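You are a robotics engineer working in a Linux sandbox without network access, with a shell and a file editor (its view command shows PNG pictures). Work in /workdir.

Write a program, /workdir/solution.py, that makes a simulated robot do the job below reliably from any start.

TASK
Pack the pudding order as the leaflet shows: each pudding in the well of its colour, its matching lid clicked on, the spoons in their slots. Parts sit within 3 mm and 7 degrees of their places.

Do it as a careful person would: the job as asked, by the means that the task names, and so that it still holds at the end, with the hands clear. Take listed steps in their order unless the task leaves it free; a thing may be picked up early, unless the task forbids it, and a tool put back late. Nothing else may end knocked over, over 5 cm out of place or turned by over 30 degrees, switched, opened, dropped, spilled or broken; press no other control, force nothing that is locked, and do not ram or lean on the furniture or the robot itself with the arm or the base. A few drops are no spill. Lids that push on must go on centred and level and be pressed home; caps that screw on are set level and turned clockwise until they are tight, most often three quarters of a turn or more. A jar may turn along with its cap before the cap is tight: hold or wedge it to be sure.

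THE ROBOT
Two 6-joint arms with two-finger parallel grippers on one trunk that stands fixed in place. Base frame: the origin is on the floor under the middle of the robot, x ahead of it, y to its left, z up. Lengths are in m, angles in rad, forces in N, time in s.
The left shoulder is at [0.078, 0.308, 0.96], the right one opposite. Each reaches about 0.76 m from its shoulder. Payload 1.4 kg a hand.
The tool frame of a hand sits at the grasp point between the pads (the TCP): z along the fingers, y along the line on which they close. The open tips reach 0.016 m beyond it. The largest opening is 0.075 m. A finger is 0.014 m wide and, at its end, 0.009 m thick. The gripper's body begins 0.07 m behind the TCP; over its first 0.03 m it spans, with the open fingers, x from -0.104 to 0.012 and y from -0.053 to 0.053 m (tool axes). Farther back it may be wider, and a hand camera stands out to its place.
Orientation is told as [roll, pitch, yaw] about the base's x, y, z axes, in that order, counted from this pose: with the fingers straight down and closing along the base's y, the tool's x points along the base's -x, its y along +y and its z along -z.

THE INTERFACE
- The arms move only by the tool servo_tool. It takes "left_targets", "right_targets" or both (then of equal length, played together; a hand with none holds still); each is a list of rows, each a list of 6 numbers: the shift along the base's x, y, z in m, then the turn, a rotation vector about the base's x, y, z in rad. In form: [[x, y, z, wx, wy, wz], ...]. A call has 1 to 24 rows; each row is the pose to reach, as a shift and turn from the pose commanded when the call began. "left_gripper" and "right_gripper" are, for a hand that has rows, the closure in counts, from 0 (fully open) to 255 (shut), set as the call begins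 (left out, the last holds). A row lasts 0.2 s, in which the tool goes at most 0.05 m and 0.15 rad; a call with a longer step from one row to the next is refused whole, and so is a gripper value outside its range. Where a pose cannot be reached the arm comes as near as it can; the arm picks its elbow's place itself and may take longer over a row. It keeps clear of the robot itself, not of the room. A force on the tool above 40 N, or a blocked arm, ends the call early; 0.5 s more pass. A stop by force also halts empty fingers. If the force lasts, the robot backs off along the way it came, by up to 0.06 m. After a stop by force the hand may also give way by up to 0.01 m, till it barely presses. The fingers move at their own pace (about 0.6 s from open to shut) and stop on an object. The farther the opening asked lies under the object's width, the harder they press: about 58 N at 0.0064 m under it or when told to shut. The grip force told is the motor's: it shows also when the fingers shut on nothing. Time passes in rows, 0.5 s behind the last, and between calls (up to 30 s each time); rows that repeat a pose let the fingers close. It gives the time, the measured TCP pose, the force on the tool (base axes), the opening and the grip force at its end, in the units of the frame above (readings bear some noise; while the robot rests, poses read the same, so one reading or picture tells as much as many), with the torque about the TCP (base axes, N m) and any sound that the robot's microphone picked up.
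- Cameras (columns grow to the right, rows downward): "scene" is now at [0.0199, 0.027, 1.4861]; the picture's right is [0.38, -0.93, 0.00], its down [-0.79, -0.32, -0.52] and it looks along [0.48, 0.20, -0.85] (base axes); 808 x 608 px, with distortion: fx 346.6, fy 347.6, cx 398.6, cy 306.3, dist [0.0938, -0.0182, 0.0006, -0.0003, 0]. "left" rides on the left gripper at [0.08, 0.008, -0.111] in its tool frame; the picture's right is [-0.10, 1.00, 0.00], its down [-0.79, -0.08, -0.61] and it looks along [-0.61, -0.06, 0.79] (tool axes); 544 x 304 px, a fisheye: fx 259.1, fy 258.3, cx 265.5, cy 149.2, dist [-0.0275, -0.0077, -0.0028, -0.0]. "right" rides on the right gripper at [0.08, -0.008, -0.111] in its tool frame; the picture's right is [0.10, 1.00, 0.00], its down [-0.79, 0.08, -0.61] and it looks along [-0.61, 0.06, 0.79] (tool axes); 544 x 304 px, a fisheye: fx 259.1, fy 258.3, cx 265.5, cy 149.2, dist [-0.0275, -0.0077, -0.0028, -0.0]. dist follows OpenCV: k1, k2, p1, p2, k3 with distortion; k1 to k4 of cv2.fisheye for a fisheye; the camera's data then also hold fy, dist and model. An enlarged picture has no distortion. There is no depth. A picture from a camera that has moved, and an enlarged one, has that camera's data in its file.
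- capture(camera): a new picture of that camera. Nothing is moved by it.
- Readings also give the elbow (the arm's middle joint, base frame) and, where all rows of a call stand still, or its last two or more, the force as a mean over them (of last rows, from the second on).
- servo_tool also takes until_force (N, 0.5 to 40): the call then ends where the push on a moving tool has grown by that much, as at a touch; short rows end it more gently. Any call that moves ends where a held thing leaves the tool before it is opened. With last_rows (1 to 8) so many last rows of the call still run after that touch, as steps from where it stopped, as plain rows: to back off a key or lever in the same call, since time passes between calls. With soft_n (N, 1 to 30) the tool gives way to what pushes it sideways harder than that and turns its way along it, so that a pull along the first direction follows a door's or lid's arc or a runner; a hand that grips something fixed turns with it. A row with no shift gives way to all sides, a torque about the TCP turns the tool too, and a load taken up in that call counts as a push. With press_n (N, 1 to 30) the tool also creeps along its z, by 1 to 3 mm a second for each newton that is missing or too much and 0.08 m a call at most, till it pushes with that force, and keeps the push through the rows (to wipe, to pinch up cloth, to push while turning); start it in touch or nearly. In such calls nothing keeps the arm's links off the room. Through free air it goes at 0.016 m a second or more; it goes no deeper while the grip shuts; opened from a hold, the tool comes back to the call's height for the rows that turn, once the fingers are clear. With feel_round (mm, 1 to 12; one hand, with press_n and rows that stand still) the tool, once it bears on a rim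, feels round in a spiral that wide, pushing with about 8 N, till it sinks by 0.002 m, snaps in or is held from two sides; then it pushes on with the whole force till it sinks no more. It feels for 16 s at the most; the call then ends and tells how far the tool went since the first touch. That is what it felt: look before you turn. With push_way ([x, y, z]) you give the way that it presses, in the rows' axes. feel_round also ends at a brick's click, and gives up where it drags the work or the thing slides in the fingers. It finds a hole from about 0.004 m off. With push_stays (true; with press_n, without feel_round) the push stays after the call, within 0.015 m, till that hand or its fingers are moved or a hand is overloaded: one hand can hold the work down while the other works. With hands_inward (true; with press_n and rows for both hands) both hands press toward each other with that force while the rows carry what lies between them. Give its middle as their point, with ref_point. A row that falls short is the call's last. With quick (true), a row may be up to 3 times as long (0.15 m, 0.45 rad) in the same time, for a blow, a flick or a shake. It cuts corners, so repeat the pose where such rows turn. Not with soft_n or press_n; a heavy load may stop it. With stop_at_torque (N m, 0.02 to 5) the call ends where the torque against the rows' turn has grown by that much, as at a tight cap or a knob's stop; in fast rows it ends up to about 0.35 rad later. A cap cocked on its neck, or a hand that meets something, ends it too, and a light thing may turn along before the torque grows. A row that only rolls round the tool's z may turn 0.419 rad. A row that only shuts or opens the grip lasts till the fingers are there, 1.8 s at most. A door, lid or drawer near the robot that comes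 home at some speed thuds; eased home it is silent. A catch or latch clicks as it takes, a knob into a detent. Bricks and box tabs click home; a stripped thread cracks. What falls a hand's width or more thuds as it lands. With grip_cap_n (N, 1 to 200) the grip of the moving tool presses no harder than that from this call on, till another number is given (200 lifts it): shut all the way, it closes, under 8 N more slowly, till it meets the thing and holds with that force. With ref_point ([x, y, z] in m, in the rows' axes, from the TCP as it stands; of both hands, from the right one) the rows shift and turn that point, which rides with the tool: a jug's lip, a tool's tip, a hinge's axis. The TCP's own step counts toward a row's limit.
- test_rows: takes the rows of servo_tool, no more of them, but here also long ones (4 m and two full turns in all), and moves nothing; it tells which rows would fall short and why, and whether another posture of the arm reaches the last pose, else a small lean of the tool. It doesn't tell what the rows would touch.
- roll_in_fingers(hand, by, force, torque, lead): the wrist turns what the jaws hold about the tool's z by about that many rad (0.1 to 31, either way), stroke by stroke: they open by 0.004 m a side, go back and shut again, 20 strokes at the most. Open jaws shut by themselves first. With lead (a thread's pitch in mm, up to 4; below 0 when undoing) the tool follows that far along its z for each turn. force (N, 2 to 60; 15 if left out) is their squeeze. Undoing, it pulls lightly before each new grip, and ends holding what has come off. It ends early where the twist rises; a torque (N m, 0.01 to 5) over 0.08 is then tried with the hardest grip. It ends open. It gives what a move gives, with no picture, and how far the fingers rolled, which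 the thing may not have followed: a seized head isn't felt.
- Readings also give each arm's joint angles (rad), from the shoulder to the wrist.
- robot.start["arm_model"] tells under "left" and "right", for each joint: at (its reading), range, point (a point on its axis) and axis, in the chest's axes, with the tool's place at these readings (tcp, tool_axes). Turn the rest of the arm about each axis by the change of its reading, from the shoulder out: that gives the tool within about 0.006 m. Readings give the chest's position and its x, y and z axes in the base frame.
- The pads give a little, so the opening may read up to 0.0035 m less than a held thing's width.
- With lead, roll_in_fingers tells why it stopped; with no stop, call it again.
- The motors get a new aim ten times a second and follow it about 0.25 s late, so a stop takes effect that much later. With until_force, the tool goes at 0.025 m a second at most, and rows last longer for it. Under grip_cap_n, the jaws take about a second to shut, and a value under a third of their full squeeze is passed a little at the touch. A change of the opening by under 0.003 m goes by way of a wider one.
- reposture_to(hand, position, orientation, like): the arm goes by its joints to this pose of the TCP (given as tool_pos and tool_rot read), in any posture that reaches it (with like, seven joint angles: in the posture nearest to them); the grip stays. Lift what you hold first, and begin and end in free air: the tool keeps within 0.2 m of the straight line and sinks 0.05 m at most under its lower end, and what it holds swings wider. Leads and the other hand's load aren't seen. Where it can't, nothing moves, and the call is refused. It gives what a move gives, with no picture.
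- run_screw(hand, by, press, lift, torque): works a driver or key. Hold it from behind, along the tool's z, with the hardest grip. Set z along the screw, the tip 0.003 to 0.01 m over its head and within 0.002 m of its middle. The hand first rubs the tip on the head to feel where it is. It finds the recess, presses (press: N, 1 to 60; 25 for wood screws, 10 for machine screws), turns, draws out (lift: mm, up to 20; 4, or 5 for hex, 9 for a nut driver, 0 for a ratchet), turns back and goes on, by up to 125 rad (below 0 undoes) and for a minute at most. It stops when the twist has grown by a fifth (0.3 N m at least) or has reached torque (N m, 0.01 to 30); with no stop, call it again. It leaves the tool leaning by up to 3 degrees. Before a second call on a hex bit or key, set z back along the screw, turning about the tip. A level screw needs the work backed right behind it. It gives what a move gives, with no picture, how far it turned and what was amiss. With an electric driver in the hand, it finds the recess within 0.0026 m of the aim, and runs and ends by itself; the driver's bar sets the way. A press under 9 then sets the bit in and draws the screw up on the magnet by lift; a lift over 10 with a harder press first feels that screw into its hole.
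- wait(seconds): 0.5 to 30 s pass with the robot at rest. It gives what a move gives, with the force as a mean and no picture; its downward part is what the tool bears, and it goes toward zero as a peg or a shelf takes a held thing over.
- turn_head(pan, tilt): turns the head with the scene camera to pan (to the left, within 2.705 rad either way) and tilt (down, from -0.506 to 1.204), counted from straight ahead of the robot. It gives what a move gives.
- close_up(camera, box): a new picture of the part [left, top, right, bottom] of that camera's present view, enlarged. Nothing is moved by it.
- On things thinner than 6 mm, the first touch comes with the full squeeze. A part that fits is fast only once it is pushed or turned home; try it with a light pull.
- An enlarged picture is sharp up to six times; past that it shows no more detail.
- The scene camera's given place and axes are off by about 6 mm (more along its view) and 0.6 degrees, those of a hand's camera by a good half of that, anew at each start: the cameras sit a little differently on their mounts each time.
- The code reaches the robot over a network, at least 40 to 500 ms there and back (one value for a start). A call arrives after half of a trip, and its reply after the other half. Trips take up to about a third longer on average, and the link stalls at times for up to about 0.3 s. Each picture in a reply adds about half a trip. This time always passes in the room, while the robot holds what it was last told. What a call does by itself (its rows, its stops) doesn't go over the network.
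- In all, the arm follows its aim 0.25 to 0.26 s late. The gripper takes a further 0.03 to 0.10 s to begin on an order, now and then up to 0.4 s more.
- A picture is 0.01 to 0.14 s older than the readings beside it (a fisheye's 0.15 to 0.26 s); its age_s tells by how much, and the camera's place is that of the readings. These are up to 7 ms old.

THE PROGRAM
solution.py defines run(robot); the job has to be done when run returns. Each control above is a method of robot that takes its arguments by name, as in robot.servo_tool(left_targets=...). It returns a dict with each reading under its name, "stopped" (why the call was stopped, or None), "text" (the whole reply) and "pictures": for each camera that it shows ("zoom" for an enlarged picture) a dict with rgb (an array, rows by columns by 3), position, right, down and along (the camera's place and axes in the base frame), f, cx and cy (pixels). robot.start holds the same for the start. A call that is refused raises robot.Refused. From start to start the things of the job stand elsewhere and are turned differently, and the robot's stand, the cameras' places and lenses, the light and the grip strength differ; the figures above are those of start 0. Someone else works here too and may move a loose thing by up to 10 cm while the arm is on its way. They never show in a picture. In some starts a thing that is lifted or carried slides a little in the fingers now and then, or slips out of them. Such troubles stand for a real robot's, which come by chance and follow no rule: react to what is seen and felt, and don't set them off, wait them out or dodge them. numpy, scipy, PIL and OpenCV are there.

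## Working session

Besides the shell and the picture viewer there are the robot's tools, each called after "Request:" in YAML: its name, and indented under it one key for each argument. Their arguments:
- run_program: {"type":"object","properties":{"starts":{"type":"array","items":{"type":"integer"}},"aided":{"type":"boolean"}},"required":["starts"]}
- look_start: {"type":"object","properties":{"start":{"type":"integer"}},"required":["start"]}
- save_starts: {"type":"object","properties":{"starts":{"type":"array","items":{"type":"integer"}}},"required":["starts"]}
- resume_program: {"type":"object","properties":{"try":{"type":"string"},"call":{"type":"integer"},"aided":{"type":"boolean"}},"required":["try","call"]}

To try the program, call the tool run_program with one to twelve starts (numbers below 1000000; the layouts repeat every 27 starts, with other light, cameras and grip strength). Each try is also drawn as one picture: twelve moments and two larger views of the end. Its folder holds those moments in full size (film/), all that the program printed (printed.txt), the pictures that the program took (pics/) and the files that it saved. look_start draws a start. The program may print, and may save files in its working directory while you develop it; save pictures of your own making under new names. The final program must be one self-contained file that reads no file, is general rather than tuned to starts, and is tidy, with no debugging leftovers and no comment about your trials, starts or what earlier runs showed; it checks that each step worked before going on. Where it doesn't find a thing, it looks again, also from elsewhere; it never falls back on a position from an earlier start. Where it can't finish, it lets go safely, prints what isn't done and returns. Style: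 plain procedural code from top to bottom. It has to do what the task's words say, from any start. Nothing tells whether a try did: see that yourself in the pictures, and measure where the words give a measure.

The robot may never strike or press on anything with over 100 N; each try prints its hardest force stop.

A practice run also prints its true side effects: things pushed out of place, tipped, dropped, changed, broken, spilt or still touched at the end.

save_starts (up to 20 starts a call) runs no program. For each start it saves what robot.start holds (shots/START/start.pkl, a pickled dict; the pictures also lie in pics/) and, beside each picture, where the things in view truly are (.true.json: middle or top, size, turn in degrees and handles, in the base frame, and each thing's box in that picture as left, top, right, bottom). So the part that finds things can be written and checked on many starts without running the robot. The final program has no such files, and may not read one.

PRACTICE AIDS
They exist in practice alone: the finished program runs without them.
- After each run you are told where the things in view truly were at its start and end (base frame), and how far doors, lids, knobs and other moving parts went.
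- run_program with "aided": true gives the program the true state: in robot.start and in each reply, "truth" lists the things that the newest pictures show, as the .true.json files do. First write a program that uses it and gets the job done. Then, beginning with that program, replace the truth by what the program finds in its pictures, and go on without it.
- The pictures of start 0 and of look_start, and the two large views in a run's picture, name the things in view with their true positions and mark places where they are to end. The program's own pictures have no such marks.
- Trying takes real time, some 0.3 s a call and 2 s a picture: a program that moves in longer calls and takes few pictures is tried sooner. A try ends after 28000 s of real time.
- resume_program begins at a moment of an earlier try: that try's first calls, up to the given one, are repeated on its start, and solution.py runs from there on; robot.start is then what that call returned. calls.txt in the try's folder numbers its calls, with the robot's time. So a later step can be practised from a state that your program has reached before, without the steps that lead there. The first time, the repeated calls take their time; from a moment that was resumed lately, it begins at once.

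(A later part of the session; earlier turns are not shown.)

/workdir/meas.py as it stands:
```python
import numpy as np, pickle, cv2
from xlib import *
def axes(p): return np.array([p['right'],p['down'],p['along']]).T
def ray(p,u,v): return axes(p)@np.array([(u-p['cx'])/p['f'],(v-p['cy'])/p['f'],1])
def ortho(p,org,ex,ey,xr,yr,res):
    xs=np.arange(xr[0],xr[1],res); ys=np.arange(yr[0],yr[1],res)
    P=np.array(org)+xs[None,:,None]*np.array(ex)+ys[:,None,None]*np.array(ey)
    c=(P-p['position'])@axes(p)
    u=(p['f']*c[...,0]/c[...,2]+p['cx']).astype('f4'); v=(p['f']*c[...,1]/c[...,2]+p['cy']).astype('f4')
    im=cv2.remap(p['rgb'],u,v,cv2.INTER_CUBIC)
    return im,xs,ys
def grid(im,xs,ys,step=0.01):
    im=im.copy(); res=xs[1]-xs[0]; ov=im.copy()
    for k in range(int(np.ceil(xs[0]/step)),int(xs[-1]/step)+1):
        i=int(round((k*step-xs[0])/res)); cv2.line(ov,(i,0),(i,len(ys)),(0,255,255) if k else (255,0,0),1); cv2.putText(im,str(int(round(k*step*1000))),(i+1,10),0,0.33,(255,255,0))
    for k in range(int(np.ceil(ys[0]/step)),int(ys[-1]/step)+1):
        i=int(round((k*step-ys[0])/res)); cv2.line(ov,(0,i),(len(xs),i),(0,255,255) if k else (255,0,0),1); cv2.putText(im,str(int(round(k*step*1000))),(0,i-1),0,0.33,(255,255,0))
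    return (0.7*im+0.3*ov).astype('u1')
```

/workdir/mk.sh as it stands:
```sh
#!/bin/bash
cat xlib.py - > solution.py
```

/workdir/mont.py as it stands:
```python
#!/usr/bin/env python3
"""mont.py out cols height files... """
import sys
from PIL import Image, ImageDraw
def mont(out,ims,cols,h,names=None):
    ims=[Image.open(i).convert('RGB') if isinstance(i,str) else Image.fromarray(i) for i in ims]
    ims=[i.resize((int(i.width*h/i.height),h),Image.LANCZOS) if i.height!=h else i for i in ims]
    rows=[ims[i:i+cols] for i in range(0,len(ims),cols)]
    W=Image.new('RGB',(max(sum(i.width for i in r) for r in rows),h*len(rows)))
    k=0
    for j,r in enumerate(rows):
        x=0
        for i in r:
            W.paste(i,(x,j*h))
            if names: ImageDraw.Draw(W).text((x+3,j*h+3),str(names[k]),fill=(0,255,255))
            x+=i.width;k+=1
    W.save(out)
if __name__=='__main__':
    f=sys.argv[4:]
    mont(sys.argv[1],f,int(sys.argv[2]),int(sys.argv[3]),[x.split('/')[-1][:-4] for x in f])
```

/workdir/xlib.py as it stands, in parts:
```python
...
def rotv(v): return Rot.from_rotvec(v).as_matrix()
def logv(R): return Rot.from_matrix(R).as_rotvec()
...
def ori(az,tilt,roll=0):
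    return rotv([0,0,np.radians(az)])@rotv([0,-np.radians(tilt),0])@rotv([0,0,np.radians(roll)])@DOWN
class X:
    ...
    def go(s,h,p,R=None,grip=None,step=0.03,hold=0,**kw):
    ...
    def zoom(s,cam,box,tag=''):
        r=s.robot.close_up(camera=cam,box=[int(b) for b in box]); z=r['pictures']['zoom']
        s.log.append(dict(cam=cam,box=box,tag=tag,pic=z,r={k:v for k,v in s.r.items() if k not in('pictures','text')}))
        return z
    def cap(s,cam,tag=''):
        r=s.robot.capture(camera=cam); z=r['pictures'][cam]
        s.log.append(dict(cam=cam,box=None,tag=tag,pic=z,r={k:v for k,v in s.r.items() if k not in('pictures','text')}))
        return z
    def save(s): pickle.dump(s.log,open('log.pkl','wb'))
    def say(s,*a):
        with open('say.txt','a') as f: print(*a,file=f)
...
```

```bash
cd /workdir; cat $(ls -d runs/* | tail -1)/say.txt | cut -c1-330
```

```text
go left [0.42 0.36 0.87] err [1.3 0.8 2.1] [-0.1 -0.1 -0.1] F [-1.7, 0.9, 0.0] w 0.0 44.0 None 2.0 []
go left [0.42 0.36 0.84] err [-1.5 -0.1 -1.6] [-0.1 -0.3 -0.1] F [0.3, 0.9, 0.2] w 0.0 44.5 None 3.4 []
dn cmd [ 0.  0. -5.] act [ 0.1  0.  -3.5] off [0.1 0.  1.5] [0. 0. 0.] F [-0.4, 0.2, 1.0]  4.7 
dn cmd [  0.   0. -10.] act [ 0.2  0.  -8.9] off [0.2 0.  1.1] [-0.   0.1 -0. ] F [0.2, 0.3, 0.2]  5.8 
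dn cmd [  0.   0. -15.] act [  0.6  -0.6 -13.2] off [ 0.6 -0.6  1.8] [-0.   0.1 -0. ] F [0.5, -0.3, 0.3]  7.0 
zero cmd [  0.   0. -15.] act [  0.5  -0.6 -13.2] off [ 0.5 -0.6  1.8] [-0.   0.1 -0. ] F [-0.5, 0.1, 0.2]  10.3 
st cmd [  1.   0. -15.] act [  0.4  -0.7 -13.6] off [-0.6 -0.7  1.4] [-0.   0.2  0. ] F [-1.0, -0.9, 0.7]  11.7 
st cmd [  2.   0. -15.] act [  1.7  -0.2 -13.8] off [-0.3 -0.2  1.2] [-0.   0.1 -0.1] F [-2.6, -0.2, -0.4]  12.8 
st cmd [  3.   0. -15.] act [  3.7   0.1 -14.2] off [0.7 0.1 0.8] [ 0.  -0.1 -0. ] F [-0.8, -0.6, 1.1]  14.0 
st cmd [  4.   0. -15.] act [  4.7   0.6 -14.2] off [0.7 0.6 0.8] [ 0.  -0.1 -0. ] F [-1.3, -0.2, 0.5]  15.2 
st cmd [  3.   0. -15.] act [  4.7   0.5 -14.2] off [1.7 0.5 0.8] [ 0.  -0.1 -0. ] F [0.2, 0.0, 0.1]  16.5 
st cmd [  2.   0. -15.] act [  3.4  -0.1 -15. ] off [ 1.4 -0.1 -0. ] [-0.   0.2 -0.1] F [3.3, 0.4, -1.2]  17.7 
st cmd [  1.   0. -15.] act [  0.6  -0.4 -16.4] off [-0.4 -0.4 -1.4] [-0.1  0.6 -0.1] F [0.5, 0.3, -0.2]  18.9 
st cmd [  0.   0. -15.] act [  0.1  -0.4 -17.1] off [ 0.1 -0.4 -2.1] [-0.1  0.6 -0.1] F [0.9, 0.3, 0.9]  20.0 
st cmd [  0.   1. -15.] act [  0.   -0.2 -17. ] off [ 0.  -1.2 -2. ] [-0.1  0.6 -0.1] F [0.8, 0.9, -0.2]  21.2 
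st cmd [  0.   2. -15.] act [ -0.1   0.5 -17. ] off [-0.1 -1.5 -2. ] [-0.1  0.6  0. ] F [1.2, 0.0, -1.3]  22.5 
st cmd [  0.   3. -15.] act [ -0.2   1.2 -16.8] off [-0.2 -1.8 -1.8] [-0.   0.6 -0.1] F [1.5, 0.6, -0.2]  23.8 
st cmd [  0.   2. -15.] act [  0.    0.9 -16.9] off [ 0.  -1.1 -1.9] [-0.   0.6 -0.1] F [0.9, 0.2, 0.5]  25.0 
st cmd [  0.   1. -15.] act [  0.1   0.7 -16.9] off [ 0.1 -0.3 -1.9] [-0.   0.6 -0.1] F [0.5, -0.1, -1.7]  26.3 
st cmd [  0.   0. -15.] act [ -0.3  -0.3 -17.1] off [-0.3 -0.3 -2.1] [-0.   0.6 -0.1] F [1.2, -0.2, -0.1]  27.5 
st cmd [  0.   0. -14.] act [ -0.2  -0.3 -16.7] off [-0.2 -0.3 -2.7] [-0.   0.6 -0.1] F [0.5, 0.4, -0.5]  28.7 
st cmd [  0.   0. -13.] act [  0.2  -0.6 -16. ] off [ 0.2 -0.6 -3. ] [-0.   0.5 -0.1] F [0.2, 0.3, -0.2]  30.1 
st cmd [  0.   0. -12.] act [ -0.2  -0.6 -14.4] off [-0.2 -0.6 -2.4] [-0.   0.5 -0.1] F [-0.4, 0.6, -0.5]  31.2 
st cmd [  0.   0. -13.] act [ -0.1  -0.8 -14.5] off [-0.1 -0.8 -1.5] [-0.   0.5 -0.1] F [0.1, 0.2, -0.1]  32.4 
st cmd [  0.   0. -14.] act [  0.   -0.6 -14.8] off [ 0.  -0.6 -0.8] [-0.   0.3 -0.1] F [1.8, 0.4, 0.0]  33.6 
st cmd [  0.   0. -15.] act [ -0.1  -0.4 -14.9] off [-0.1 -0.4  0.1] [-0.   0.3 -0.1] F [1.0, 0.9, 0.3]  34.8 
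jump cmd [10. 10. -5.] act [10.3  7.3 -3. ] off [ 0.3 -2.7  2. ] [ 0.1 -0.1  0. ] F [-1.9, -0.5, -0.6]  36.0 
back cmd [  0.   0. -15.] act [ -2.3  -1.1 -18.2] off [-2.3 -1.1 -3.2] [-0.1  1.   0.1] F [-0.4, 1.0, -0.5]  37.2 
dither cmd [  0.   0. -15.] act [ -0.7  -2.2 -16.1] off [-0.7 -2.2 -1.1] [-0.   0.6  0.1] F [-0.7, 0.9, -0.2]  39.7 
jump cmd [-10.  10. -25.] act [-10.8   6.1 -27.2] off [-0.8 -3.9 -2.2] [0.  0.9 0.2] F [1.6, -0.9, 0.2]  41.0 
back cmd [  0.   0. -15.] act [  0.4  -1.  -16.8] off [ 0.4 -1.  -1.8] [0.1 0.3 0.1] F [-2.7, -0.4, 0.6]  42.2 
dither cmd [  0.   0. -15.] act [ -0.8  -1.7 -16.4] off [-0.8 -1.7 -1.4] [0.1 0.6 0.1] F [-0.2, 1.0, -0.6]  44.6 
jump cmd [ 10. -10. -25.] act [  9.2 -12.3 -24.7] off [-0.8 -2.3  0.3] [-0.   0.5 -0.1] F [-3.2, -0.1, -0.1]  45.8 
back cmd [  0.   0. -15.] act [  2.3  -1.7 -17.5] off [ 2.3 -1.7 -2.5] [0.1 0.5 0.1] F [1.8, -0.2, -0.1]  47.0 
dither cmd [  0.   0. -15.] act [ -0.1  -0.2 -17.1] off [-0.1 -0.2 -2.1] [0.1 0.5 0.1] F [1.9, -0.3, -2.1]  49.4 
touch cmd [   0.    0. -111.] act [  3.3  -0.6 -49.6] off [ 3.3 -0.6 61.4] [ 0.1 -0.6  0. ] F [0.0, -1.5, 0.2] stopped in row 11 (left hand): the force on the tool changed by as much as was asked; the commanded pose now lies on the row's line, as far along as the tool got 52.6 [('stopped in row 11 (left hand)', "the force on the
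zero cmd [   0.    0. -111.] act [  3.4  -0.6 -49.5] off [ 3.4 -0.6 61.5] [ 0.1 -0.6  0.1] F [-0.2, -1.3, -0.1]  54.0 
push cmd [   0.    0. -113.] act [  3.4  -0.5 -49.6] off [ 3.4 -0.5 63.4] [ 0.1 -0.6  0.1] F [0.0, -0.6, 0.9]  55.2 
push cmd [   0.    0. -115.] act [  4.1  -0.3 -50.1] off [ 4.1 -0.3 64.9] [ 0.1 -0.7 -0. ] F [-1.7, -1.8, 1.3]  56.5 
push cmd [   0.    0. -119.] act [  5.3  -0.5 -50.7] off [ 5.3 -0.5 68.3] [ 0.1 -0.9 -0. ] F [-0.9, 0.2, 1.7]  57.7 
up cmd [  0.   0. -99.] act [  1.3  -0.8 -39.8] off [ 1.3 -0.8 59.2] [-0.2  0.2 -0. ] F [-2.0, 0.1, -0.8]  58.9 
press cmd [  0.   0. -99.] act [ 13.2  -1.9 -66. ] off [13.2 -1.9 33. ] [-0.6 -1.2 -0.4] F [-1.6, -1.6, 0.6]  61.9 
zero cmd [  0.   0. -99.] act [ 13.2  -1.9 -66. ] off [13.2 -1.9 33. ] [-0.6 -1.2 -0.4] F [-1.0, -1.0, 2.1]  63.1 
up cmd [  0.   0. -69.] act [  8.4  -2.5 -45.2] off [ 8.4 -2.5 23.8] [-0.6 -0.  -0.3] F [-0.4, -0.5, -1.7]  64.3 
```

```bash
cd /workdir; export OMP_NUM_THREADS=1 OPENBLAS_NUM_THREADS=1; cat > colstat.py <<'EOF'
import numpy as np, json, pickle, cv2
from meas import axes
from mont import mont
from xlib import rotv
def pj(p,P):
    c=(np.atleast_2d(P)-p['position'])@axes(p)
    return cv2.projectPoints(c,np.zeros(3),np.zeros(3),np.array([[p['f'],0,p['cx']],[0,p['fy'],p['cy']],[0,0,1]]),p['dist'])[0][:,0]
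D={}; ims=[]; B=[]
for s in range(40):
    d=pickle.load(open(f'shots/{s}/start.pkl','rb')); p=d['pictures']['scene']; T=json.load(open(f'shots/{s}/pics/000_scene.true.json'))['things']
    car=[t for t in T if t['name']=='pulp carrier']
    if not car: continue
    c=np.array(car[0]['centre']); c[2]=0.748; R=rotv([0,0,np.radians(car[0]['yaw']+90)])
    g=np.array([[x,y,0] for x in np.linspace(-.12,.24,12) for y in np.linspace(-.35,.35,24)]); u=pj(p,c+g@R.T).astype(int)
    px=p['rgb'][u[:,1],u[:,0]].astype(float); px=px[np.argsort(px.sum(1))]; w=np.median(px[len(px)//2:],0); B.append(w)
    def col(P):
        u=np.round(pj(p,P)[0]).astype(int); return np.median(p['rgb'][u[1]-1:u[1]+2,u[0]-1:u[0]+2].reshape(-1,3),0)
    for t in T:
        if t['name'].endswith(('pudding','lid')): D.setdefault(t['name'],[]).append((col(np.r_[t['centre'][:2],t['foot_top_z'][1]-0.002]),w))
    for n,xy in dict(wg=(.028,.046),wy=(.028,-.046),wp=(-.06,.046),wb=(-.06,-.046),pulp=(-0.018,0)).items(): D.setdefault(n,[]).append((col(c+R@np.r_[xy,0.004]+[0.004,0,0]),w))
    X,Y=np.meshgrid(np.arange(0.27,-0.16,-0.0025),np.arange(.39,-.39,-0.0025),indexing='ij'); u=pj(p,c+np.c_[X.ravel(),Y.ravel(),0*X.ravel()+.01]@R.T).reshape(*X.shape,2).astype('f4')
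    ims.append((s,cv2.remap(p['rgb'],u[...,0],u[...,1],cv2.INTER_LINEAR)))
print(np.percentile(B,[0,10,50,90,100],axis=0))
for n,v in D.items():
    l=np.array([np.log((a+8)/(w+8)) for a,w in v]); f=np.c_[l.mean(1),l[:,0]-l[:,1],l[:,2]-l[:,1]]
    print(n.ljust(20),np.round(np.median(l,0),2),'lum,rg,bg p15/50/85',*[np.round(x,2) for x in np.percentile(f,[15,50,85],axis=0).T])
mont('tmp/a.png',[i for s,i in ims],6,172,[s for s,i in ims])
d=pickle.load(open('shots/2/start.pkl','rb'))['pictures']['scene']
K=np.array([[d['f'],0,d['cx']],[0,d['fy'],d['cy']],[0,0,1]])
for u in([400,455],[150,456],[678,472]):
    n=cv2.undistortPoints(np.array([[u]],float),K,d['dist'])[0,0]; r=axes(d)@np.r_[n,1]; print(d['position']+r*(0.893-d['position'][2])/r[2])
EOF
python3 colstat.py
```

```text
[[142.  132.  116. ]
 [153.2 140.  122. ]
 [176.  168.  155. ]
 [219.3 200.3 174.2]
 [255.  253.  229.5]]
matcha pudding       [-0.52 -0.3  -0.97] lum,rg,bg p15/50/85 [-1.17 -0.6  -0.45] [-0.23 -0.21 -0.02] [-0.71 -0.68  0.04]
mango pudding        [ 0.06 -0.16 -1.22] lum,rg,bg p15/50/85 [-0.67 -0.46 -0.32] [0.07 0.24 0.25] [-1.15 -1.09 -0.2 ]
berry pudding        [-0.08 -0.49 -0.33] lum,rg,bg p15/50/85 [-1.01 -0.29 -0.17] [0.07 0.43 0.44] [0.06 0.14 0.15]
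cocoa pudding        [-0.55 -0.91 -1.16] lum,rg,bg p15/50/85 [-0.97 -0.88 -0.72] [0.34 0.37 0.39] [-0.32 -0.29 -0.22]
green pudding lid    [-0.84 -0.35 -1.01] lum,rg,bg p15/50/85 [-0.87 -0.73 -0.47] [-0.52 -0.46 -0.3 ] [-0.72 -0.6  -0.4 ]
yellow pudding lid   [ 0.09 -0.1  -1.09] lum,rg,bg p15/50/85 [-0.95 -0.42 -0.23] [0.03 0.14 0.17] [-1.42 -0.78  0.02]
pink pudding lid     [ 0.1  -0.61 -0.26] lum,rg,bg p15/50/85 [-0.52 -0.25 -0.17] [0.5  0.68 0.77] [0.24 0.33 0.37]
brown pudding lid    [-0.7  -0.98 -1.08] lum,rg,bg p15/50/85 [-1.1  -0.94 -0.76] [0.2  0.27 0.35] [-0.18 -0.12 -0.06]
wg                   [-1.03 -0.69 -1.15] lum,rg,bg p15/50/85 [-1.02 -0.95 -0.84] [-0.4  -0.37 -0.21] [-0.48 -0.47 -0.39]
wy                   [-0.22 -0.4  -1.25] lum,rg,bg p15/50/85 [-0.71 -0.62 -0.56] [0.14 0.17 0.19] [-0.92 -0.88 -0.6 ]
wp                   [-0.37 -1.   -0.72] lum,rg,bg p15/50/85 [-0.93 -0.71 -0.6 ] [0.43 0.66 0.68] [0.09 0.29 0.31]
wb                   [-1.01 -1.24 -1.34] lum,rg,bg p15/50/85 [-1.3  -1.19 -1.1 ] [0.22 0.23 0.25] [-0.13 -0.1  -0.09]
pulp                 [-0.19 -0.28 -0.44] lum,rg,bg p15/50/85 [-0.39 -0.31 -0.25] [0.08 0.09 0.1 ] [-0.17 -0.16 -0.15]
[0.15879268 0.00201684 0.893     ]
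[0.15717826 0.39499716 0.893     ]
[ 0.1532339  -0.42197414  0.893     ]
```

View /workdir/tmp/a.png

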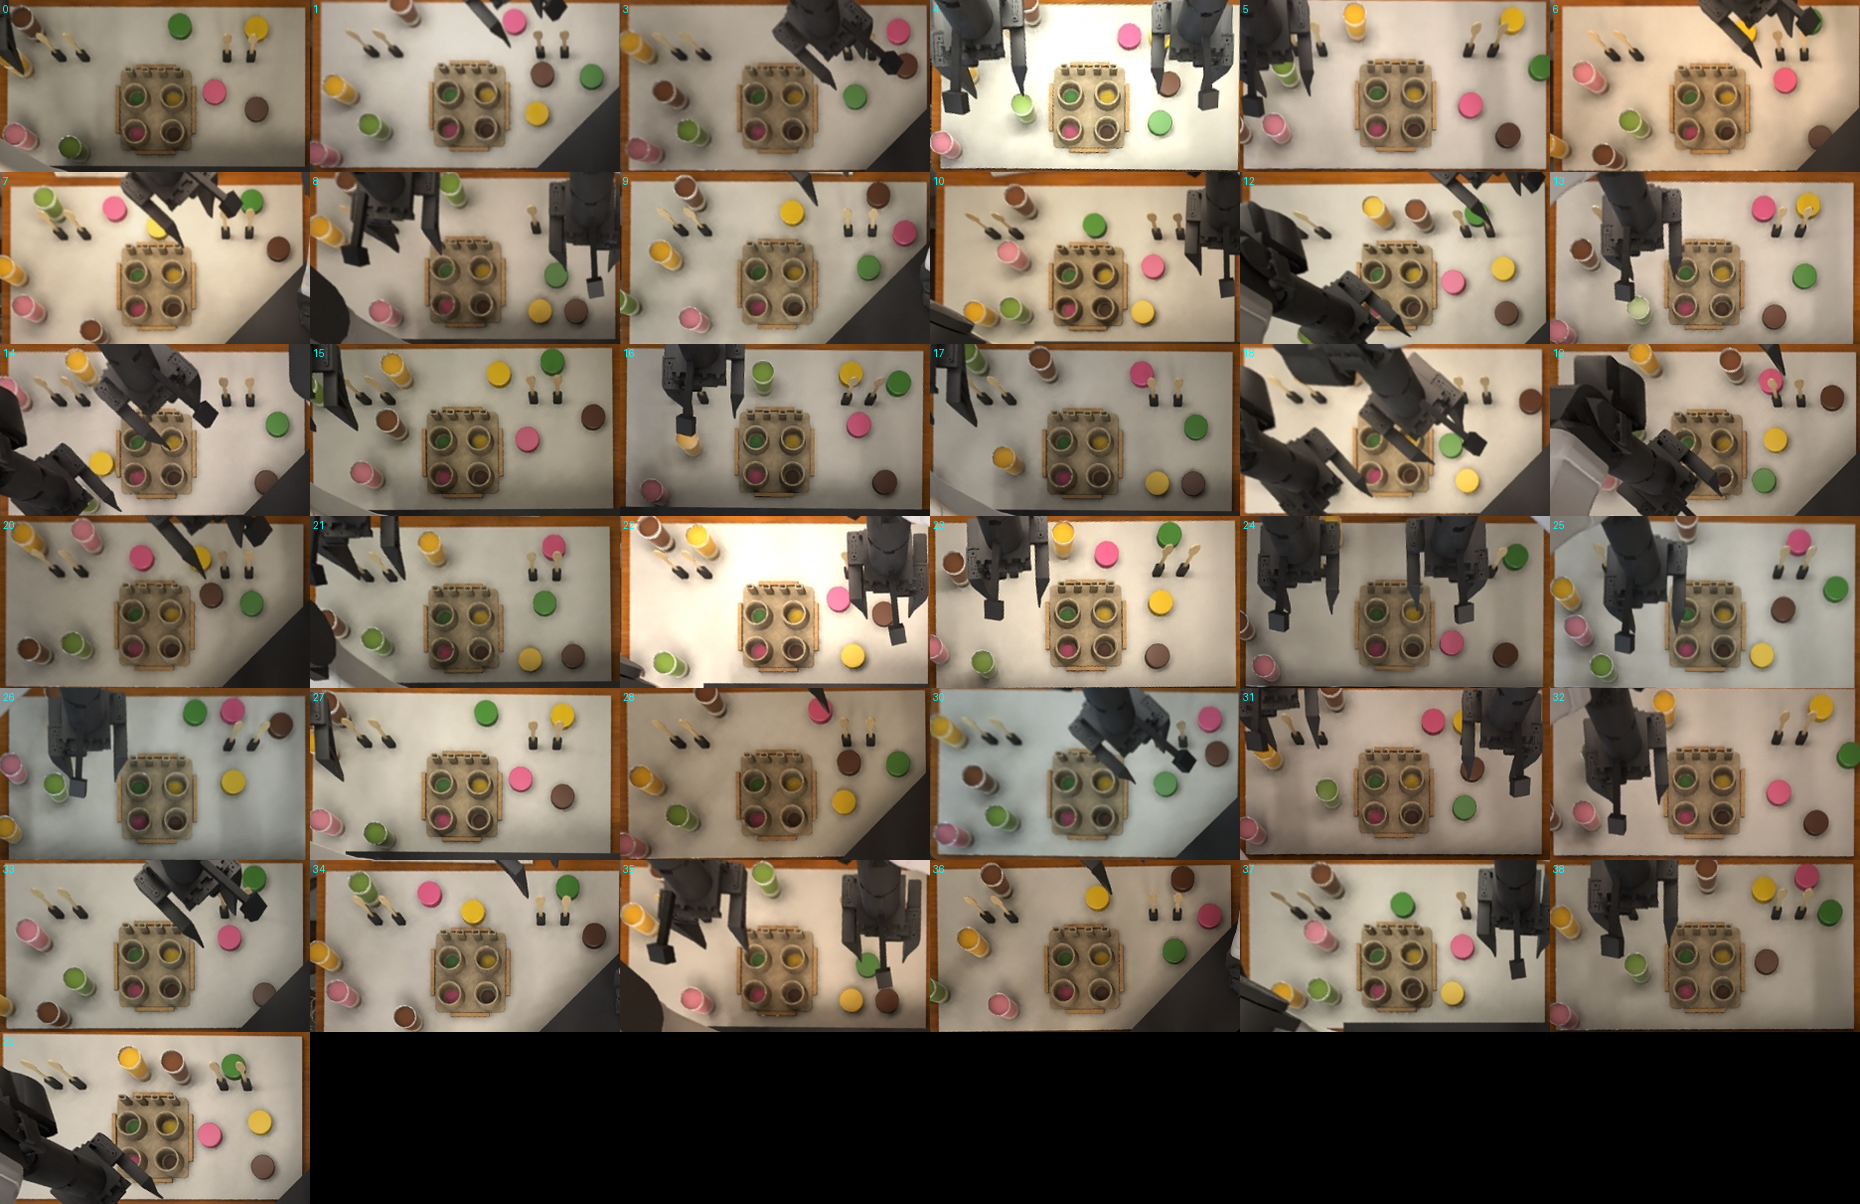

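```bash
mkdir -p /workdir/src; cd /workdir; cat > src/10_head.py <<'EOF'
"""Pack the pudding order in the leaflet's order: spoons, back puddings, front puddings, lids.

Every part is located by fitting a model of its edges to close-up pictures. The same fits tell how far
each hand truly is from its readings, so all goals are worked out as true poses (4x4 matrices in the
base frame) and turned into readings only when the arm moves.
"""
import itertools

import cv2
import numpy as np
from scipy.spatial.transform import Rotation

# The kit, in metres. A part's frame has its origin in the middle of its foot and z up. The carrier's
# x points from the wells to the spoon slots.
BOARD_Z = 0.748
BOARD_X, BOARD_Y = (-0.155, 0.265), (-0.38, 0.38)
LEAFLET_X = 0.30
FLOOR = 0.004
WELLS = {"matcha": (0.0255, 0.046), "mango": (0.0255, -0.046), "cocoa": (-0.0625, -0.046), "berry": (-0.0625, 0.046)}
WELL_TOP = 0.028
SLOTS = [(0.0875, y) for y in (0.06, 0.02, -0.02, -0.06)]
SLOT_TOP = 0.032
STANDS = [(0.13, y) for y in (0.24, 0.18, -0.18, -0.24)]
STAND_TOP = 0.028
HEIGHT = {"cup": 0.060, "lid": 0.014, "spoon": 0.095}
LID_SEAT = 0.049

# The arm: link lengths, the tool's offset from the wrist, and the joints' ranges.
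ARMS = ("left", "right")
ARM_BASE = {"left": np.array([0.06, 0.3]), "right": np.array([0.06, -0.3])}
SHOULDER_Z, SHOULDER_OUT, UPPER_ARM, FOREARM, WRIST_LINK = 0.96, 0.02, 0.264, 0.2522, 0.074
WRIST_IN_TOOL = np.array([-0.044, 0.0, -0.166])
JOINT_LOW = np.array([-2.5, -1.536, 0.035, -1.536, -1.536, -2.059])
JOINT_HIGH = np.array([2.5, 2.059, 3.054, 1.536, 1.536, 2.059])
FULL_OPENING = 0.075
POINTING_DOWN = np.diag([-1.0, 1.0, -1.0])
UP = np.array([0.0, 0.0, 1.0])


# ---------------------------------------------------------------- poses

def turn(vector):
    return Rotation.from_rotvec(vector).as_matrix()


def turn_vector(matrix):
    return Rotation.from_matrix(matrix).as_rotvec()


def unit(vectors):
    return vectors / (np.linalg.norm(vectors, axis=-1, keepdims=True) + 1e-12)


def pose_of(position=(0, 0, 0), axes=np.eye(3)):
    pose = np.eye(4)
    pose[:3, :3], pose[:3, 3] = axes, position
    return pose


def spin(angle):
    return pose_of(axes=turn(UP * angle))


def inverse(pose):
    return pose_of(-pose[:3, 3] @ pose[:3, :3], pose[:3, :3].T)


def placed(pose, points):
    return np.asarray(points) @ pose[:3, :3].T + pose[:3, 3]


def shifted(poses, shift):
    poses = poses.copy()
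    poses[..., :3, 3] += shift
    return poses


def nudged(pose, twist, pivot=(0, 0, 0)):
    """The pose after a shift and a turn (base axes) about a point given in the pose's own frame."""
    centre, axes = placed(pose, pivot), turn(twist[3:])
    return pose_of(centre + twist[:3] + axes @ (pose[:3, 3] - centre), axes @ pose[:3, :3])


def twist_between(start, end, pivot=(0, 0, 0)):
    return np.r_[placed(end, pivot) - placed(start, pivot), turn_vector(end[:3, :3] @ start[:3, :3].T)]


def heading(pose):
    return np.arctan2(pose[1, 0], pose[0, 0])


def lean(pose):
    return np.arccos(np.clip(pose[2, 2], -1, 1))


def tool_axes(yaw, tilt):
    """Fingers down, then tilted forward about the line on which they close, then turned about the vertical."""
    return turn(UP * yaw) @ turn([0, -tilt, 0]) @ POINTING_DOWN


EOF
cat > src/20_plan.py <<'EOF'
# ---------------------------------------------------------------- reach and clearance

def arm_joints(arm, poses):
    """Joint angles for an array of tool poses, and the reach that is left over."""
    tool_x, tool_z = poses[:, :3, 0], poses[:, :3, 2]
    wrist = poses[:, :3, 3] + poses[:, :3, :3] @ WRIST_IN_TOOL
    flat = wrist[:, :2] - ARM_BASE[arm]
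    azimuth = np.arctan2(flat[:, 1], flat[:, 0])
    outward = np.c_[unit(flat), np.zeros(len(flat))]
    pitch = np.arctan2((tool_z * outward).sum(1), tool_z[:, 2]) % (2 * np.pi)
    swing = np.arcsin(np.clip((tool_z * np.cross(UP, outward)).sum(1), -1, 1))
    out = np.linalg.norm(flat, axis=1) - SHOULDER_OUT - WRIST_LINK * np.sin(pitch)
    rise = wrist[:, 2] - SHOULDER_Z - WRIST_LINK * np.cos(pitch)
    span = np.hypot(out, rise)
    bend = np.arccos(np.clip((span ** 2 - UPPER_ARM ** 2 - FOREARM ** 2) / (2 * UPPER_ARM * FOREARM), -1, 1))
    shoulder = np.arctan2(out, rise) - np.arctan2(FOREARM * np.sin(bend), UPPER_ARM + FOREARM * np.cos(bend))
    elbow = bend + 0.24
    unrolled = np.cos(pitch)[:, None] * outward - np.sin(pitch)[:, None] * UP
    roll = np.arctan2((tool_x * np.cross(tool_z, unrolled)).sum(1), (tool_x * unrolled).sum(1))
    return np.c_[azimuth, shoulder, elbow, pitch - shoulder - elbow, swing, roll], UPPER_ARM + FOREARM - span


def strain(world, arm, poses):
    """0 for poses well within the arm's range, rising to 1 at its limits and above 1 beyond them."""
    joints, spare = arm_joints(arm, reading_for(world, arm, poses))
    slack = np.minimum(joints - JOINT_LOW, JOINT_HIGH - joints).min(1)
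    return np.maximum(0, np.maximum(1 - spare / 0.015, 1 - slack / 0.2))


def hand_spheres(opening):
    """The hand as spheres (x, y, z, radius) in the tool frame; also which of them are fingertips."""
    outline = [(-0.005, 0.016), (-0.013, 0.008), (-0.021, 0), (-0.029, -0.008), (-0.037, -0.016), (-0.045, -0.025),
               (-0.056, -0.033), (-0.067, -0.04), (-0.085, -0.046), (-0.104, -0.052), (-0.008, -0.002),
               (-0.014, -0.017), (-0.027, -0.032)] + [(0.006, z) for z in (0.016, 0.004, -0.01, -0.025, -0.04, -0.056)]
    spheres = [(x, side * (opening / 2 + thickness), z, 0)
               for x, z in outline for side in (1, -1) for thickness in (0, max(0.009, 0.007 - 0.36 * z))]
    spheres += [(x, y, -0.076, 0.015) for x in (-0.09, -0.06, -0.03, -0.003) for y in (-0.04, 0, 0.04)]
    spheres += [(-0.044, 0, -0.115, 0.034), (-0.044, 0, -0.16, 0.036), (-0.044, 0, -0.21, 0.05),
                (0.025, 0, -0.111, 0.012), (0.05, 0, -0.111, 0.012), (0.078, 0.008, -0.111, 0.016),
                (0.078, -0.008, -0.111, 0.016)]
    spheres = np.array(spheres)
    return spheres, spheres[:, 2] > -0.012


def part_spheres(kind):
    if kind == "spoon":
        return np.array([(0, 0, z, 0.005) for z in np.arange(0.005, 0.07, 0.012)] + [(0, 0, 0.081, 0.012)])
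    levels = [(0.016, 0.006), (0.019, 0.03), (0.021, 0.054)] if kind == "cup" else [(0.024, 0.007)]
    return np.array([(r * np.cos(a), r * np.sin(a), z, 0.007) for r, z in levels for a in np.arange(8) * np.pi / 4])


def obstacles(world, without=()):
    """Upright prisms: x, y, heading, half length, half width, corner radius and the height of the top."""
    def prism(pose, half_x, half_y, radius, top):
        return pose[0, 3], pose[1, 3], heading(pose), half_x, half_y, radius, pose[2, 3] + top

    prisms = {"deck": prism(np.eye(4), 0.16, 0.43, 0, 0.895), "plate": prism(world["carrier"], 0.115, 0.103, 0, 0.009)}
    for flavour, place in WELLS.items():
        prisms[flavour + " well"] = prism(on_carrier(world, place), 0, 0, 0.032, WELL_TOP)
    for number, place in enumerate(SLOTS):
        prisms[f"slot {number}"] = prism(on_carrier(world, place), 0.004, 0.007, 0.003, SLOT_TOP)
    for number, pose in enumerate(world["stands"]):
        prisms[f"stand {number}"] = prism(pose, 0.005, 0.008, 0.003, STAND_TOP)
    for name, part in world["parts"].items():
        pose, kind = part["pose"], part["kind"]
        if pose is None:
            continue
        if lean(pose) < 0.3:
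            size = {"cup": (0, 0, 0.027), "lid": (0, 0, 0.03), "spoon": (0, 0.009, 0.002)}[kind]
            prisms[name] = prism(pose, *size, HEIGHT[kind])
        else:
            balls = part_spheres(kind)
            points = placed(pose, balls[:, :3])
            flat = pose_of(points.mean(0), turn(UP * np.arctan2(pose[1, 2], pose[0, 2])))
            extent = (np.abs(placed(inverse(flat), points)) + balls[:, 3:]).max(0)
            prisms[name] = prism(flat, extent[0], extent[1], 0, extent[2])
    return np.array([row for name, row in prisms.items() if name not in without])


def clearance(world, poses, spheres, may_skim, prisms):
    """The least gap between the spheres and the room, for each pose. Some spheres may skim the board."""
    points = poses[:, None, :3, 3] + spheres[:, :3] @ poses[:, :3, :3].transpose(0, 2, 1)
    height = points[..., 2] - BOARD_Z
    depth = (points - world["carrier"][:3, 3]) @ world["carrier"][:3, 0]
    gaps = np.minimum(np.where(may_skim & (height > 0), 0.03, height), LEAFLET_X + 0.3 * height - depth)
    low, high = points.min((0, 1)), points.max((0, 1))
    for x, y, yaw, half_x, half_y, radius, top in prisms:
        size = np.hypot(half_x, half_y) + radius + 0.08
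        if top < low[2] - 0.08 or not (low[0] - size < x < high[0] + size and low[1] - size < y < high[1] + size):
            continue
        dx, dy = points[..., 0] - x, points[..., 1] - y
        along = np.abs(dx * np.cos(yaw) + dy * np.sin(yaw)) - half_x
        across = np.abs(dy * np.cos(yaw) - dx * np.sin(yaw)) - half_y
        beside = np.hypot(np.maximum(along, 0), np.maximum(across, 0)) + np.minimum(np.maximum(along, across), 0) - radius
        above = points[..., 2] - top
        gap = np.hypot(np.maximum(beside, 0), np.maximum(above, 0)) + np.minimum(np.maximum(beside, above), 0)
        gaps = np.minimum(gaps, gap)
    return (gaps - spheres[:, 3]).min(1)


def on_carrier(world, place, height=0.0):
    return world["carrier"] @ pose_of([*place, height])


# ---------------------------------------------------------------- grasps

def grasp_choices(kind):
    """Ways to hold a part: the tool's pose in the part's frame, the width held, and a cost."""
    choices = []

    def add(point, yaw, degrees, width, cost):
        choices.append({"pose": pose_of(point, tool_axes(yaw, np.radians(degrees))), "width": width, "cost": cost,
                        "tilt": degrees})

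    if kind == "cup":
        for degrees in (-30, -15, 0, 12, 22, 32, 42, 50, 58, 65):
            add([0, 0, 0.048 + 0.004 * (degrees > 45)], 0, degrees, 0.053, (abs(degrees - 15) / 30) ** 2)
        for short, degrees in itertools.product((0.007, 0.013, 0.018), (60, 64, 68)):
            add([-short, 0, 0.056], 0, degrees, 0.053, 3 + 400 * short)
    if kind == "lid":
        for degrees in (-18, -10, 0, 10, 18, 25, 32, 40, 50):
            tilt = np.radians(degrees)
            corner = tool_axes(0, tilt) @ [0.006 if degrees >= 0 else -0.005, 0, 0.016]
            ahead = np.copysign(0.0055 * max(0, 1 - abs(degrees) / 50), degrees)
            add(np.array([-ahead, 0, 0.002]) - corner, 0, degrees, 0.06, (abs(degrees - 10) / 25) ** 2)
    if kind == "spoon":
        for degrees in (-20, -10, 0, 10, 20, 30, 40, 50, 58, 65, 72):
            point = np.array([0, 0, 0.079]) - tool_axes(np.pi / 2, np.radians(degrees)) @ [-0.001, 0, 0.007]
            add(point, np.pi / 2, degrees, 0.003, (abs(degrees - 10) / 35) ** 2)
        for degrees in (30, 45, 60, 68, 75):
            add([0, 0, 0.079], 0, degrees, 0.022, 8 + (degrees / 50) ** 2)
    return choices


def alike_poses(kind, pose):
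    """The poses that a part's symmetry makes equal to this one."""
    count = 2 if kind == "spoon" else 24
    return np.array([pose @ spin(2 * np.pi * step / count) for step in range(count)])


def opening_for(grasp, margin):
    return min(FULL_OPENING, grasp["width"] + 2 * margin)


def rate_stations(world, arm, poses, opening, prisms, rise):
    """Cost of working at each pose, which the hand also has to rise from, and the best way to draw back empty."""
    spheres, tips = hand_spheres(opening)
    back = -poses[:, :3, 2]
    ways = np.array([np.tile(UP, (len(poses), 1)), unit(back + UP), back])

    def rate(shifts):
        tried = np.concatenate([shifted(poses, shift) for shift in shifts])
        load = strain(world, arm, tried).reshape(len(shifts), -1).max(0)
        gap = np.zeros(len(poses))
        within = load < 1
        if within.any():
            gap[within] = clearance(world, tried[np.tile(within, len(shifts))], spheres, tips, prisms) \
                .reshape(len(shifts), -1).min(0)
        return np.where(gap > 0.001, 5 * load ** 3 + 8 * np.maximum(0, 1 - gap / 0.016) ** 2, np.inf)

    costs = np.array([rate([way * distance for distance in (0.02, 0.045)]) for way in ways])
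    costs += 0.05 * np.arange(len(ways))[:, None]
    joints = arm_joints(arm, poses)[0]
    total = rate([UP * 0, UP * rise]) + 0.5 * costs.min(0) + 0.15 * joints[:, 5] ** 2 + 0.5 * joints[:, 4] ** 2
    return total, ways[costs.argmin(0), np.arange(len(poses))]


def best_station(world, arm, kind, pose, grasp, margin, prisms, rise):
    """Where the tool best stands to hold a part at this pose in this way."""
    frames = alike_poses(kind, pose)
    costs, ways = rate_stations(world, arm, frames @ grasp["pose"], opening_for(grasp, margin), prisms, rise)
    best = costs.argmin()
    return {"cost": costs[best], "part": frames[best], "tool": frames[best] @ grasp["pose"], "way": ways[best]}


def plan_transfer(world, name, source, goal):
    """The cheapest arm and grasp to take a part from source to goal. Each is a site: a pose, the fixtures
    that it sits in, and how far it must rise to be free of them."""
    kind = world["parts"][name]["kind"]
    around_source = obstacles(world, [name, *source["in"]])
    around_goal = obstacles(world, [name, *goal["in"]])
    best = {"cost": np.inf}
    for grasp in sorted(grasp_choices(kind), key=lambda choice: choice["cost"]):
        for arm in ARMS:
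            if grasp["cost"] >= best["cost"]:
                return best
            pick = best_station(world, arm, kind, source["pose"], grasp, 0.011, around_source, source["rise"])
            if grasp["cost"] + pick["cost"] < best["cost"]:
                put = best_station(world, arm, kind, goal["pose"], grasp, 0.006, around_goal, goal["rise"])
                cost = grasp["cost"] + pick["cost"] + put["cost"]
                if cost < best["cost"]:
                    best = {"cost": cost, "name": name, "arm": arm, "grasp": grasp, "pick": pick, "put": put,
                            "source": source, "goal": goal}
    return best


EOF
cat > reach.py <<'EOF'
import json, pickle, time, sys
exec(open('src/10_head.py').read()+open('src/20_plan.py').read())
def reading_for(w,a,p): return p
FL=dict(green='matcha',yellow='mango',pink='berry',brown='cocoa')
def truth_world(s):
    T=json.load(open(f'shots/{s}/pics/000_scene.true.json'))['things']
    sp=[t for t in T if 'spoon' in t['name']]; R=turn(UP*np.radians(sp[0]['yaw']+90)); c=np.mean([t['centre'] for t in sp],0)-R@[0.13,0,0]; c[2]=BOARD_Z
    w=dict(carrier=pose_of(c,R),parts={}); w['stands']=[on_carrier(w,p) for p in STANDS]
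    for i in range(4): w['parts'][f'spoon {i}']=dict(kind='spoon',pose=w['stands'][i])
    for t in T:
        n=t['name'].split()
        if n[-1]=='pudding': w['parts'][n[0]+' cup']=dict(kind='cup',pose=pose_of([*t['centre'][:2],BOARD_Z]))
        if n[-1]=='lid': w['parts'][FL[n[0]]+' lid']=dict(kind='lid',pose=pose_of([*t['centre'][:2],BOARD_Z]))
    if 'cocoa cup' not in w['parts']: w['parts']['cocoa cup']=dict(kind='cup',pose=pose_of([0.7,0.3,BOARD_Z]))
    return w
def d(p): return 'NONE' if p['cost']==np.inf else f"{p['arm'][0]}{p['grasp']['tilt']}{'E' if p['grasp']['width']==0.022 else ''}:{p['cost']:.1f}"
if __name__=='__main__':
  for s in range(27):
    w=truth_world(s); out=[]; t=time.time()
    sp=list(range(4)); sl=list(range(4))
    while sp:
        P=[(plan_transfer(w,f'spoon {i}',dict(pose=w['stands'][i],rise=0.036,**{'in':[f'stand {i}']}),dict(pose=on_carrier(w,SLOTS[j],FLOOR),rise=0.036,**{'in':[f'slot {j}']})),i,j) for i in sp for j in sl[:1]]
        p,i,j=min(P,key=lambda x:x[0]['cost']); out.append(f's{i}>{j} '+d(p)); sp.remove(i); sl.remove(j); w['parts'][f'spoon {i}']['pose']=on_carrier(w,SLOTS[j],FLOOR)
    for k in('cup','lid'):
      out.append('|')
      for f in WELLS:
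        n=f+' '+k; g=on_carrier(w,WELLS[f],FLOOR+(LID_SEAT if k=='lid' else 0))
        p=plan_transfer(w,n,dict(pose=w['parts'][n]['pose'],rise=0.02,**{'in':[]}),dict(pose=g,rise=0.034 if k=='cup' else 0.02,**{'in':[f+' well',f+' cup']}))
        if p['cost']>5:
            q=min((best_station(w,a,k,w['parts'][n]['pose'],g_,0.011,obstacles(w,[n]),0.01)['cost']+g_['cost'],a[0],g_['tilt'],round(g_['pose'][0,3],3)) for a in ARMS for g_ in grasp_choices(k)); out.append(d(p)+f'(pick {q[1]}{q[2]} {q[3]}:{q[0]:.1f})')
        else: out.append(d(p))
        w['parts'][n]['pose']=g
    print(s,' '.join(out),round(time.time()-t,1),flush=True)
EOF
export OMP_NUM_THREADS=1 OPENBLAS_NUM_THREADS=1; python3 - <<'EOF'
from reach import *
import pickle
L=pickle.load(open('runs/005_start2/log.pkl','rb'))
for l in L[3:12:2]:
    r=l['r']; T=pose_of(r['left_tool_pos'],Rotation.from_euler('xyz',r['left_tool_rot']).as_matrix()@POINTING_DOWN); print(np.round(arm_joints('left',T[None])[0][0],3),r['left_joint angles'])
EOF
python3 reach.py
```

```text
[-0.458 -0.085  2.293 -0.63  -1.113 -0.951] [0.457, -0.086, 0.0, 2.293, -0.63, 0.457, 0.951]
[-0.518  1.271  0.288  1.483  0.014 -0.497] [0.517, 1.278, 0.0, 0.272, 1.492, 1.585, 0.497]
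[-0.526  0.814  1.337  0.578  0.037 -0.439] [0.525, 0.813, 0.0, 1.335, 0.581, 1.607, 0.44]
[-0.544  1.154  0.452  1.503 -0.018 -0.212] [0.545, 1.155, 0.0, 0.45, 1.504, 1.552, 0.211]
[-0.609  1.183  0.417  1.505 -0.011  0.253] [0.609, 1.182, 0.0, 0.419, 1.504, 1.56, -0.253]
0 s2>0 l10:0.5 s0>1 l10:0.5 s1>2 l10:0.5 s3>3 l20:0.5 | l-15:1.5 l22:0.1 l12:0.1 l12:0.2 | l10:0.1 l25:0.4 l10:0.0 l10:0.1 2.3
1 s2>0 r20:0.2 s3>1 r20:0.6 s1>2 r50:1.4 s0>3 r58:2.3 | l22:0.1 l32:0.3 r42:0.8 l12:0.0 | r10:0.3 l18:0.1 r10:0.2 r10:0.1 1.7
2 s1>0 l30:1.1 s2>1 r40:1.6 s3>2 r30:1.2 s0>3 l40:4.8 | l32:0.3 l22:0.2 l12:0.0 l12:0.0 | r18:0.1 r10:0.1 r10:0.0 l32:0.9 2.2
3 s2>0 r30:0.5 s3>1 r20:0.5 s1>2 r58:2.0 s0>3 r72:7.3 | l22:0.1 l64:19.1(pick l64 -0.018:19.1) l32:0.3 l22:0.1 | l18:0.1 r10:0.2 r10:0.0 r18:0.2 2.5
4 s1>0 l10:0.5 s0>1 l10:0.5 s2>2 r30:0.9 s3>3 r20:0.9 | l22:0.1 l22:0.2 l22:0.1 l12:0.0 | l10:0.0 r18:1.6 r10:0.0 r25:0.4 2.3
5 s1>0 l30:1.1 s2>1 r40:1.6 s3>2 r30:1.2 s0>3 l40:4.8 | l22:0.1 l32:0.4 l12:0.0 l12:0.0 | r18:0.2 r25:0.4 r10:0.0 r10:0.0 2.0
6 s2>0 r20:0.2 s3>1 r20:0.6 s1>2 r50:1.5 s0>3 r65:3.0 | l32:0.3 l32:0.3 l12:0.0 l50:1.4 | r10:0.2 r10:0.2 NONE(pick l-18 0.004:inf) r10:0.1 2.5
7 s2>0 r10:0.2 s3>1 r20:0.7 s1>2 r40:0.9 s0>3 r58:2.3 | r58:3.3 l50:1.5 l12:0.0 l22:0.1 | r10:0.2 r0:0.4 r10:0.1 r25:0.4 2.0
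8 s0>0 l10:0.4 s3>1 l10:0.6 s1>2 l10:0.5 s2>3 l10:0.5 | l22:0.2 l22:0.1 l22:0.3 l12:0.2 | l10:0.0 l10:0.0 l10:0.1 l10:0.1 1.9
9 s2>0 r10:0.1 s3>1 r20:0.6 s1>2 r40:0.9 s0>3 r50:1.5 | l22:0.1 l32:0.3 r42:0.8 l12:0.0 | r10:0.4 r10:0.2 r10:0.2 r10:0.1 2.0
10 s1>0 l10:0.4 s3>1 l0:0.7 s0>2 l10:0.6 s2>3 l0:0.6 | l22:0.1 l22:0.1 l12:0.2 l12:0.1 | l0:0.7 l10:0.1 l10:0.1 l10:0.0 2.6
11 s1>0 l10:0.5 s0>1 l10:0.5 s2>2 r30:0.9 s3>3 r20:0.9 | l22:0.1 l22:0.2 l32:0.4 l12:0.1 | r18:0.2 r18:0.2 l10:0.0 r18:0.2 2.1
12 s2>0 r50:1.5 s3>1 r40:0.9 s1>2 l68E:19.0 s0>3 NONE | l32:0.3 r65:4.6 r32:0.5 l58:2.3 | r40:1.9 l18:0.1 l10:0.0 l10:0.3 3.0
13 s1>0 l10:0.5 s0>1 l10:0.5 s2>2 r30:0.9 s3>3 r20:0.9 | l22:0.1 l22:0.2 l12:0.0 l12:0.1 | r18:0.2 r18:0.2 l10:0.0 r18:0.1 2.1
14 s2>0 r20:0.2 s3>1 r20:0.6 s1>2 r50:1.5 s0>3 r65:3.0 | l32:0.3 r50:2.0 l22:0.2 NONE(pick l-30 0.0:inf) | r10:0.2 r25:1.3 NONE(pick l-18 0.004:inf) r10:0.1 2.7
15 s3>0 l10:0.5 s2>1 l10:0.5 s0>2 l10:0.5 s1>3 l10:0.5 | l22:0.1 l22:0.1 l12:0.1 l0:0.3 | l25:0.4 l10:0.1 l10:0.0 l10:0.1 2.4
16 s1>0 l10:0.4 s0>1 l10:0.7 s2>2 r20:0.8 s3>3 r20:0.9 | l22:0.2 l22:0.2 l12:0.0 l-15:1.7 | r10:0.1 r10:0.1 r10:0.1 r10:0.0 2.1
17 s3>0 l10:0.5 s2>1 l10:0.5 s0>2 l10:0.5 s1>3 l10:0.5 | l22:0.1 l22:0.1 l12:0.1 l0:0.3 | l10:0.0 l10:0.0 l10:0.0 l10:0.1 2.2
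18 s2>0 r30:0.5 s3>1 r20:0.5 s1>2 r58:2.0 s0>3 r72:11.3 | l22:0.1 r42:1.1 l42:0.8 l58:2.2 | l18:0.2 l18:0.1 r10:0.0 r18:0.2 2.7
19 s2>0 r30:0.5 s3>1 r20:0.5 s1>2 r58:2.0 s0>3 r72:7.3 | l32:0.3 r50:1.8 r12:0.0 l22:0.1 | l18:0.2 l18:0.1 r10:0.1 r18:0.2 2.3
20 s2>0 r20:0.2 s3>1 r20:0.6 s1>2 r50:1.4 s0>3 r58:2.3 | l22:0.1 l68:14.2(pick l68 -0.018:12.9) l12:0.0 r42:0.9 | r10:0.2 r10:0.2 r18:0.7 r0:0.8 2.9
21 s3>0 l10:0.5 s2>1 l10:0.5 s0>2 l10:0.5 s1>3 l10:0.5 | l22:0.1 l22:0.1 l12:0.1 l0:0.3 | l10:0.0 l10:0.0 l10:0.0 l18:0.4 2.3
22 s0>0 l10:0.4 s3>1 l10:0.6 s2>2 l0:0.6 s1>3 l0:0.5 | l22:0.1 l22:0.1 l22:0.4 l12:0.2 | l10:0.0 l10:0.0 l10:0.1 l10:0.1 2.2
23 s1>0 l10:0.4 s0>1 l20:0.6 s2>2 r20:1.0 s3>3 r20:1.1 | r22:0.2 l32:0.5 l12:0.0 l12:0.0 | r18:0.1 r10:0.0 r10:0.0 r18:0.1 1.9
24 s1>0 l10:0.4 s0>1 l20:0.6 s2>2 r20:1.0 s3>3 r20:1.1 | l22:0.2 l22:0.2 l12:0.0 l12:0.2 | r10:0.1 r25:0.4 r10:0.0 r18:0.3 2.0
25 s1>0 l30:1.1 s2>1 r40:1.6 s3>2 r30:1.2 s0>3 l40:4.8 | l22:0.1 l22:0.2 l42:0.8 l12:0.0 | r18:0.1 l18:0.2 r10:0.0 r25:0.4 2.3
26 s1>0 l10:0.4 s0>1 l20:0.6 s2>2 r20:1.0 s3>3 r20:1.1 | l22:0.2 l22:0.3 l22:0.1 l12:0.0 | r25:0.4 r10:0.0 r10:0.0 r18:0.1 2.1
```

```bash
cd /workdir; ./mk.sh <<'EOF'
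def run(robot):
    x=X(robot); h='right'
    x.go(h,[0.32,-0.23,0.93],ori(10,0))
    p0,R0=x.pose(h)
    for name,o in (('roll0',ori(20,0)),('roll90',ori(90,0)),('roll-70',ori(-70,0)),('roll90t20',ori(90,20)),('r60t-15',ori(60,-15)),('r0t-18',ori(10,-18)),('r120t15',ori(120,15))):
      for z in (0.765,0.82):
        w=logv(o@R0.T); rows=[list(np.r_[np.array([xx,-0.23,z])-p0,w]) for xx in np.arange(0.30,0.165,-0.01)]
        r=robot.test_rows(right_targets=rows); x.say(name,z,r['text'][:260])
    x.go(h,[0.30,-0.2,0.83],ori(80,15)); x.cap('right')
    x.go(h,[0.32,-0.3,0.95],ori(0,0))
    h='left'
    x.go(h,[0.45,0.25,0.98],ori(-18,40))
    a=np.radians(-18.2); u=np.array([np.cos(a),np.sin(a),0]); b=np.array([0.06,0.3,0.90])
    x.go(h,b+0.68*u,ori(-18.2,71))
    for d in (0.72,0.73,0.74,0.745,0.75,0.755):
        x.go(h,b+d*u+[0,0,-0.03],ori(-18.2,71)); x.say(x.r['left_joint angles'])
    x.zoom('left',[100,0,430,100]); x.cap('scene')
    x.go(h,b+0.70*u,ori(-18.2,71))
    x.save()
EOF
```

```text
(no output)
```

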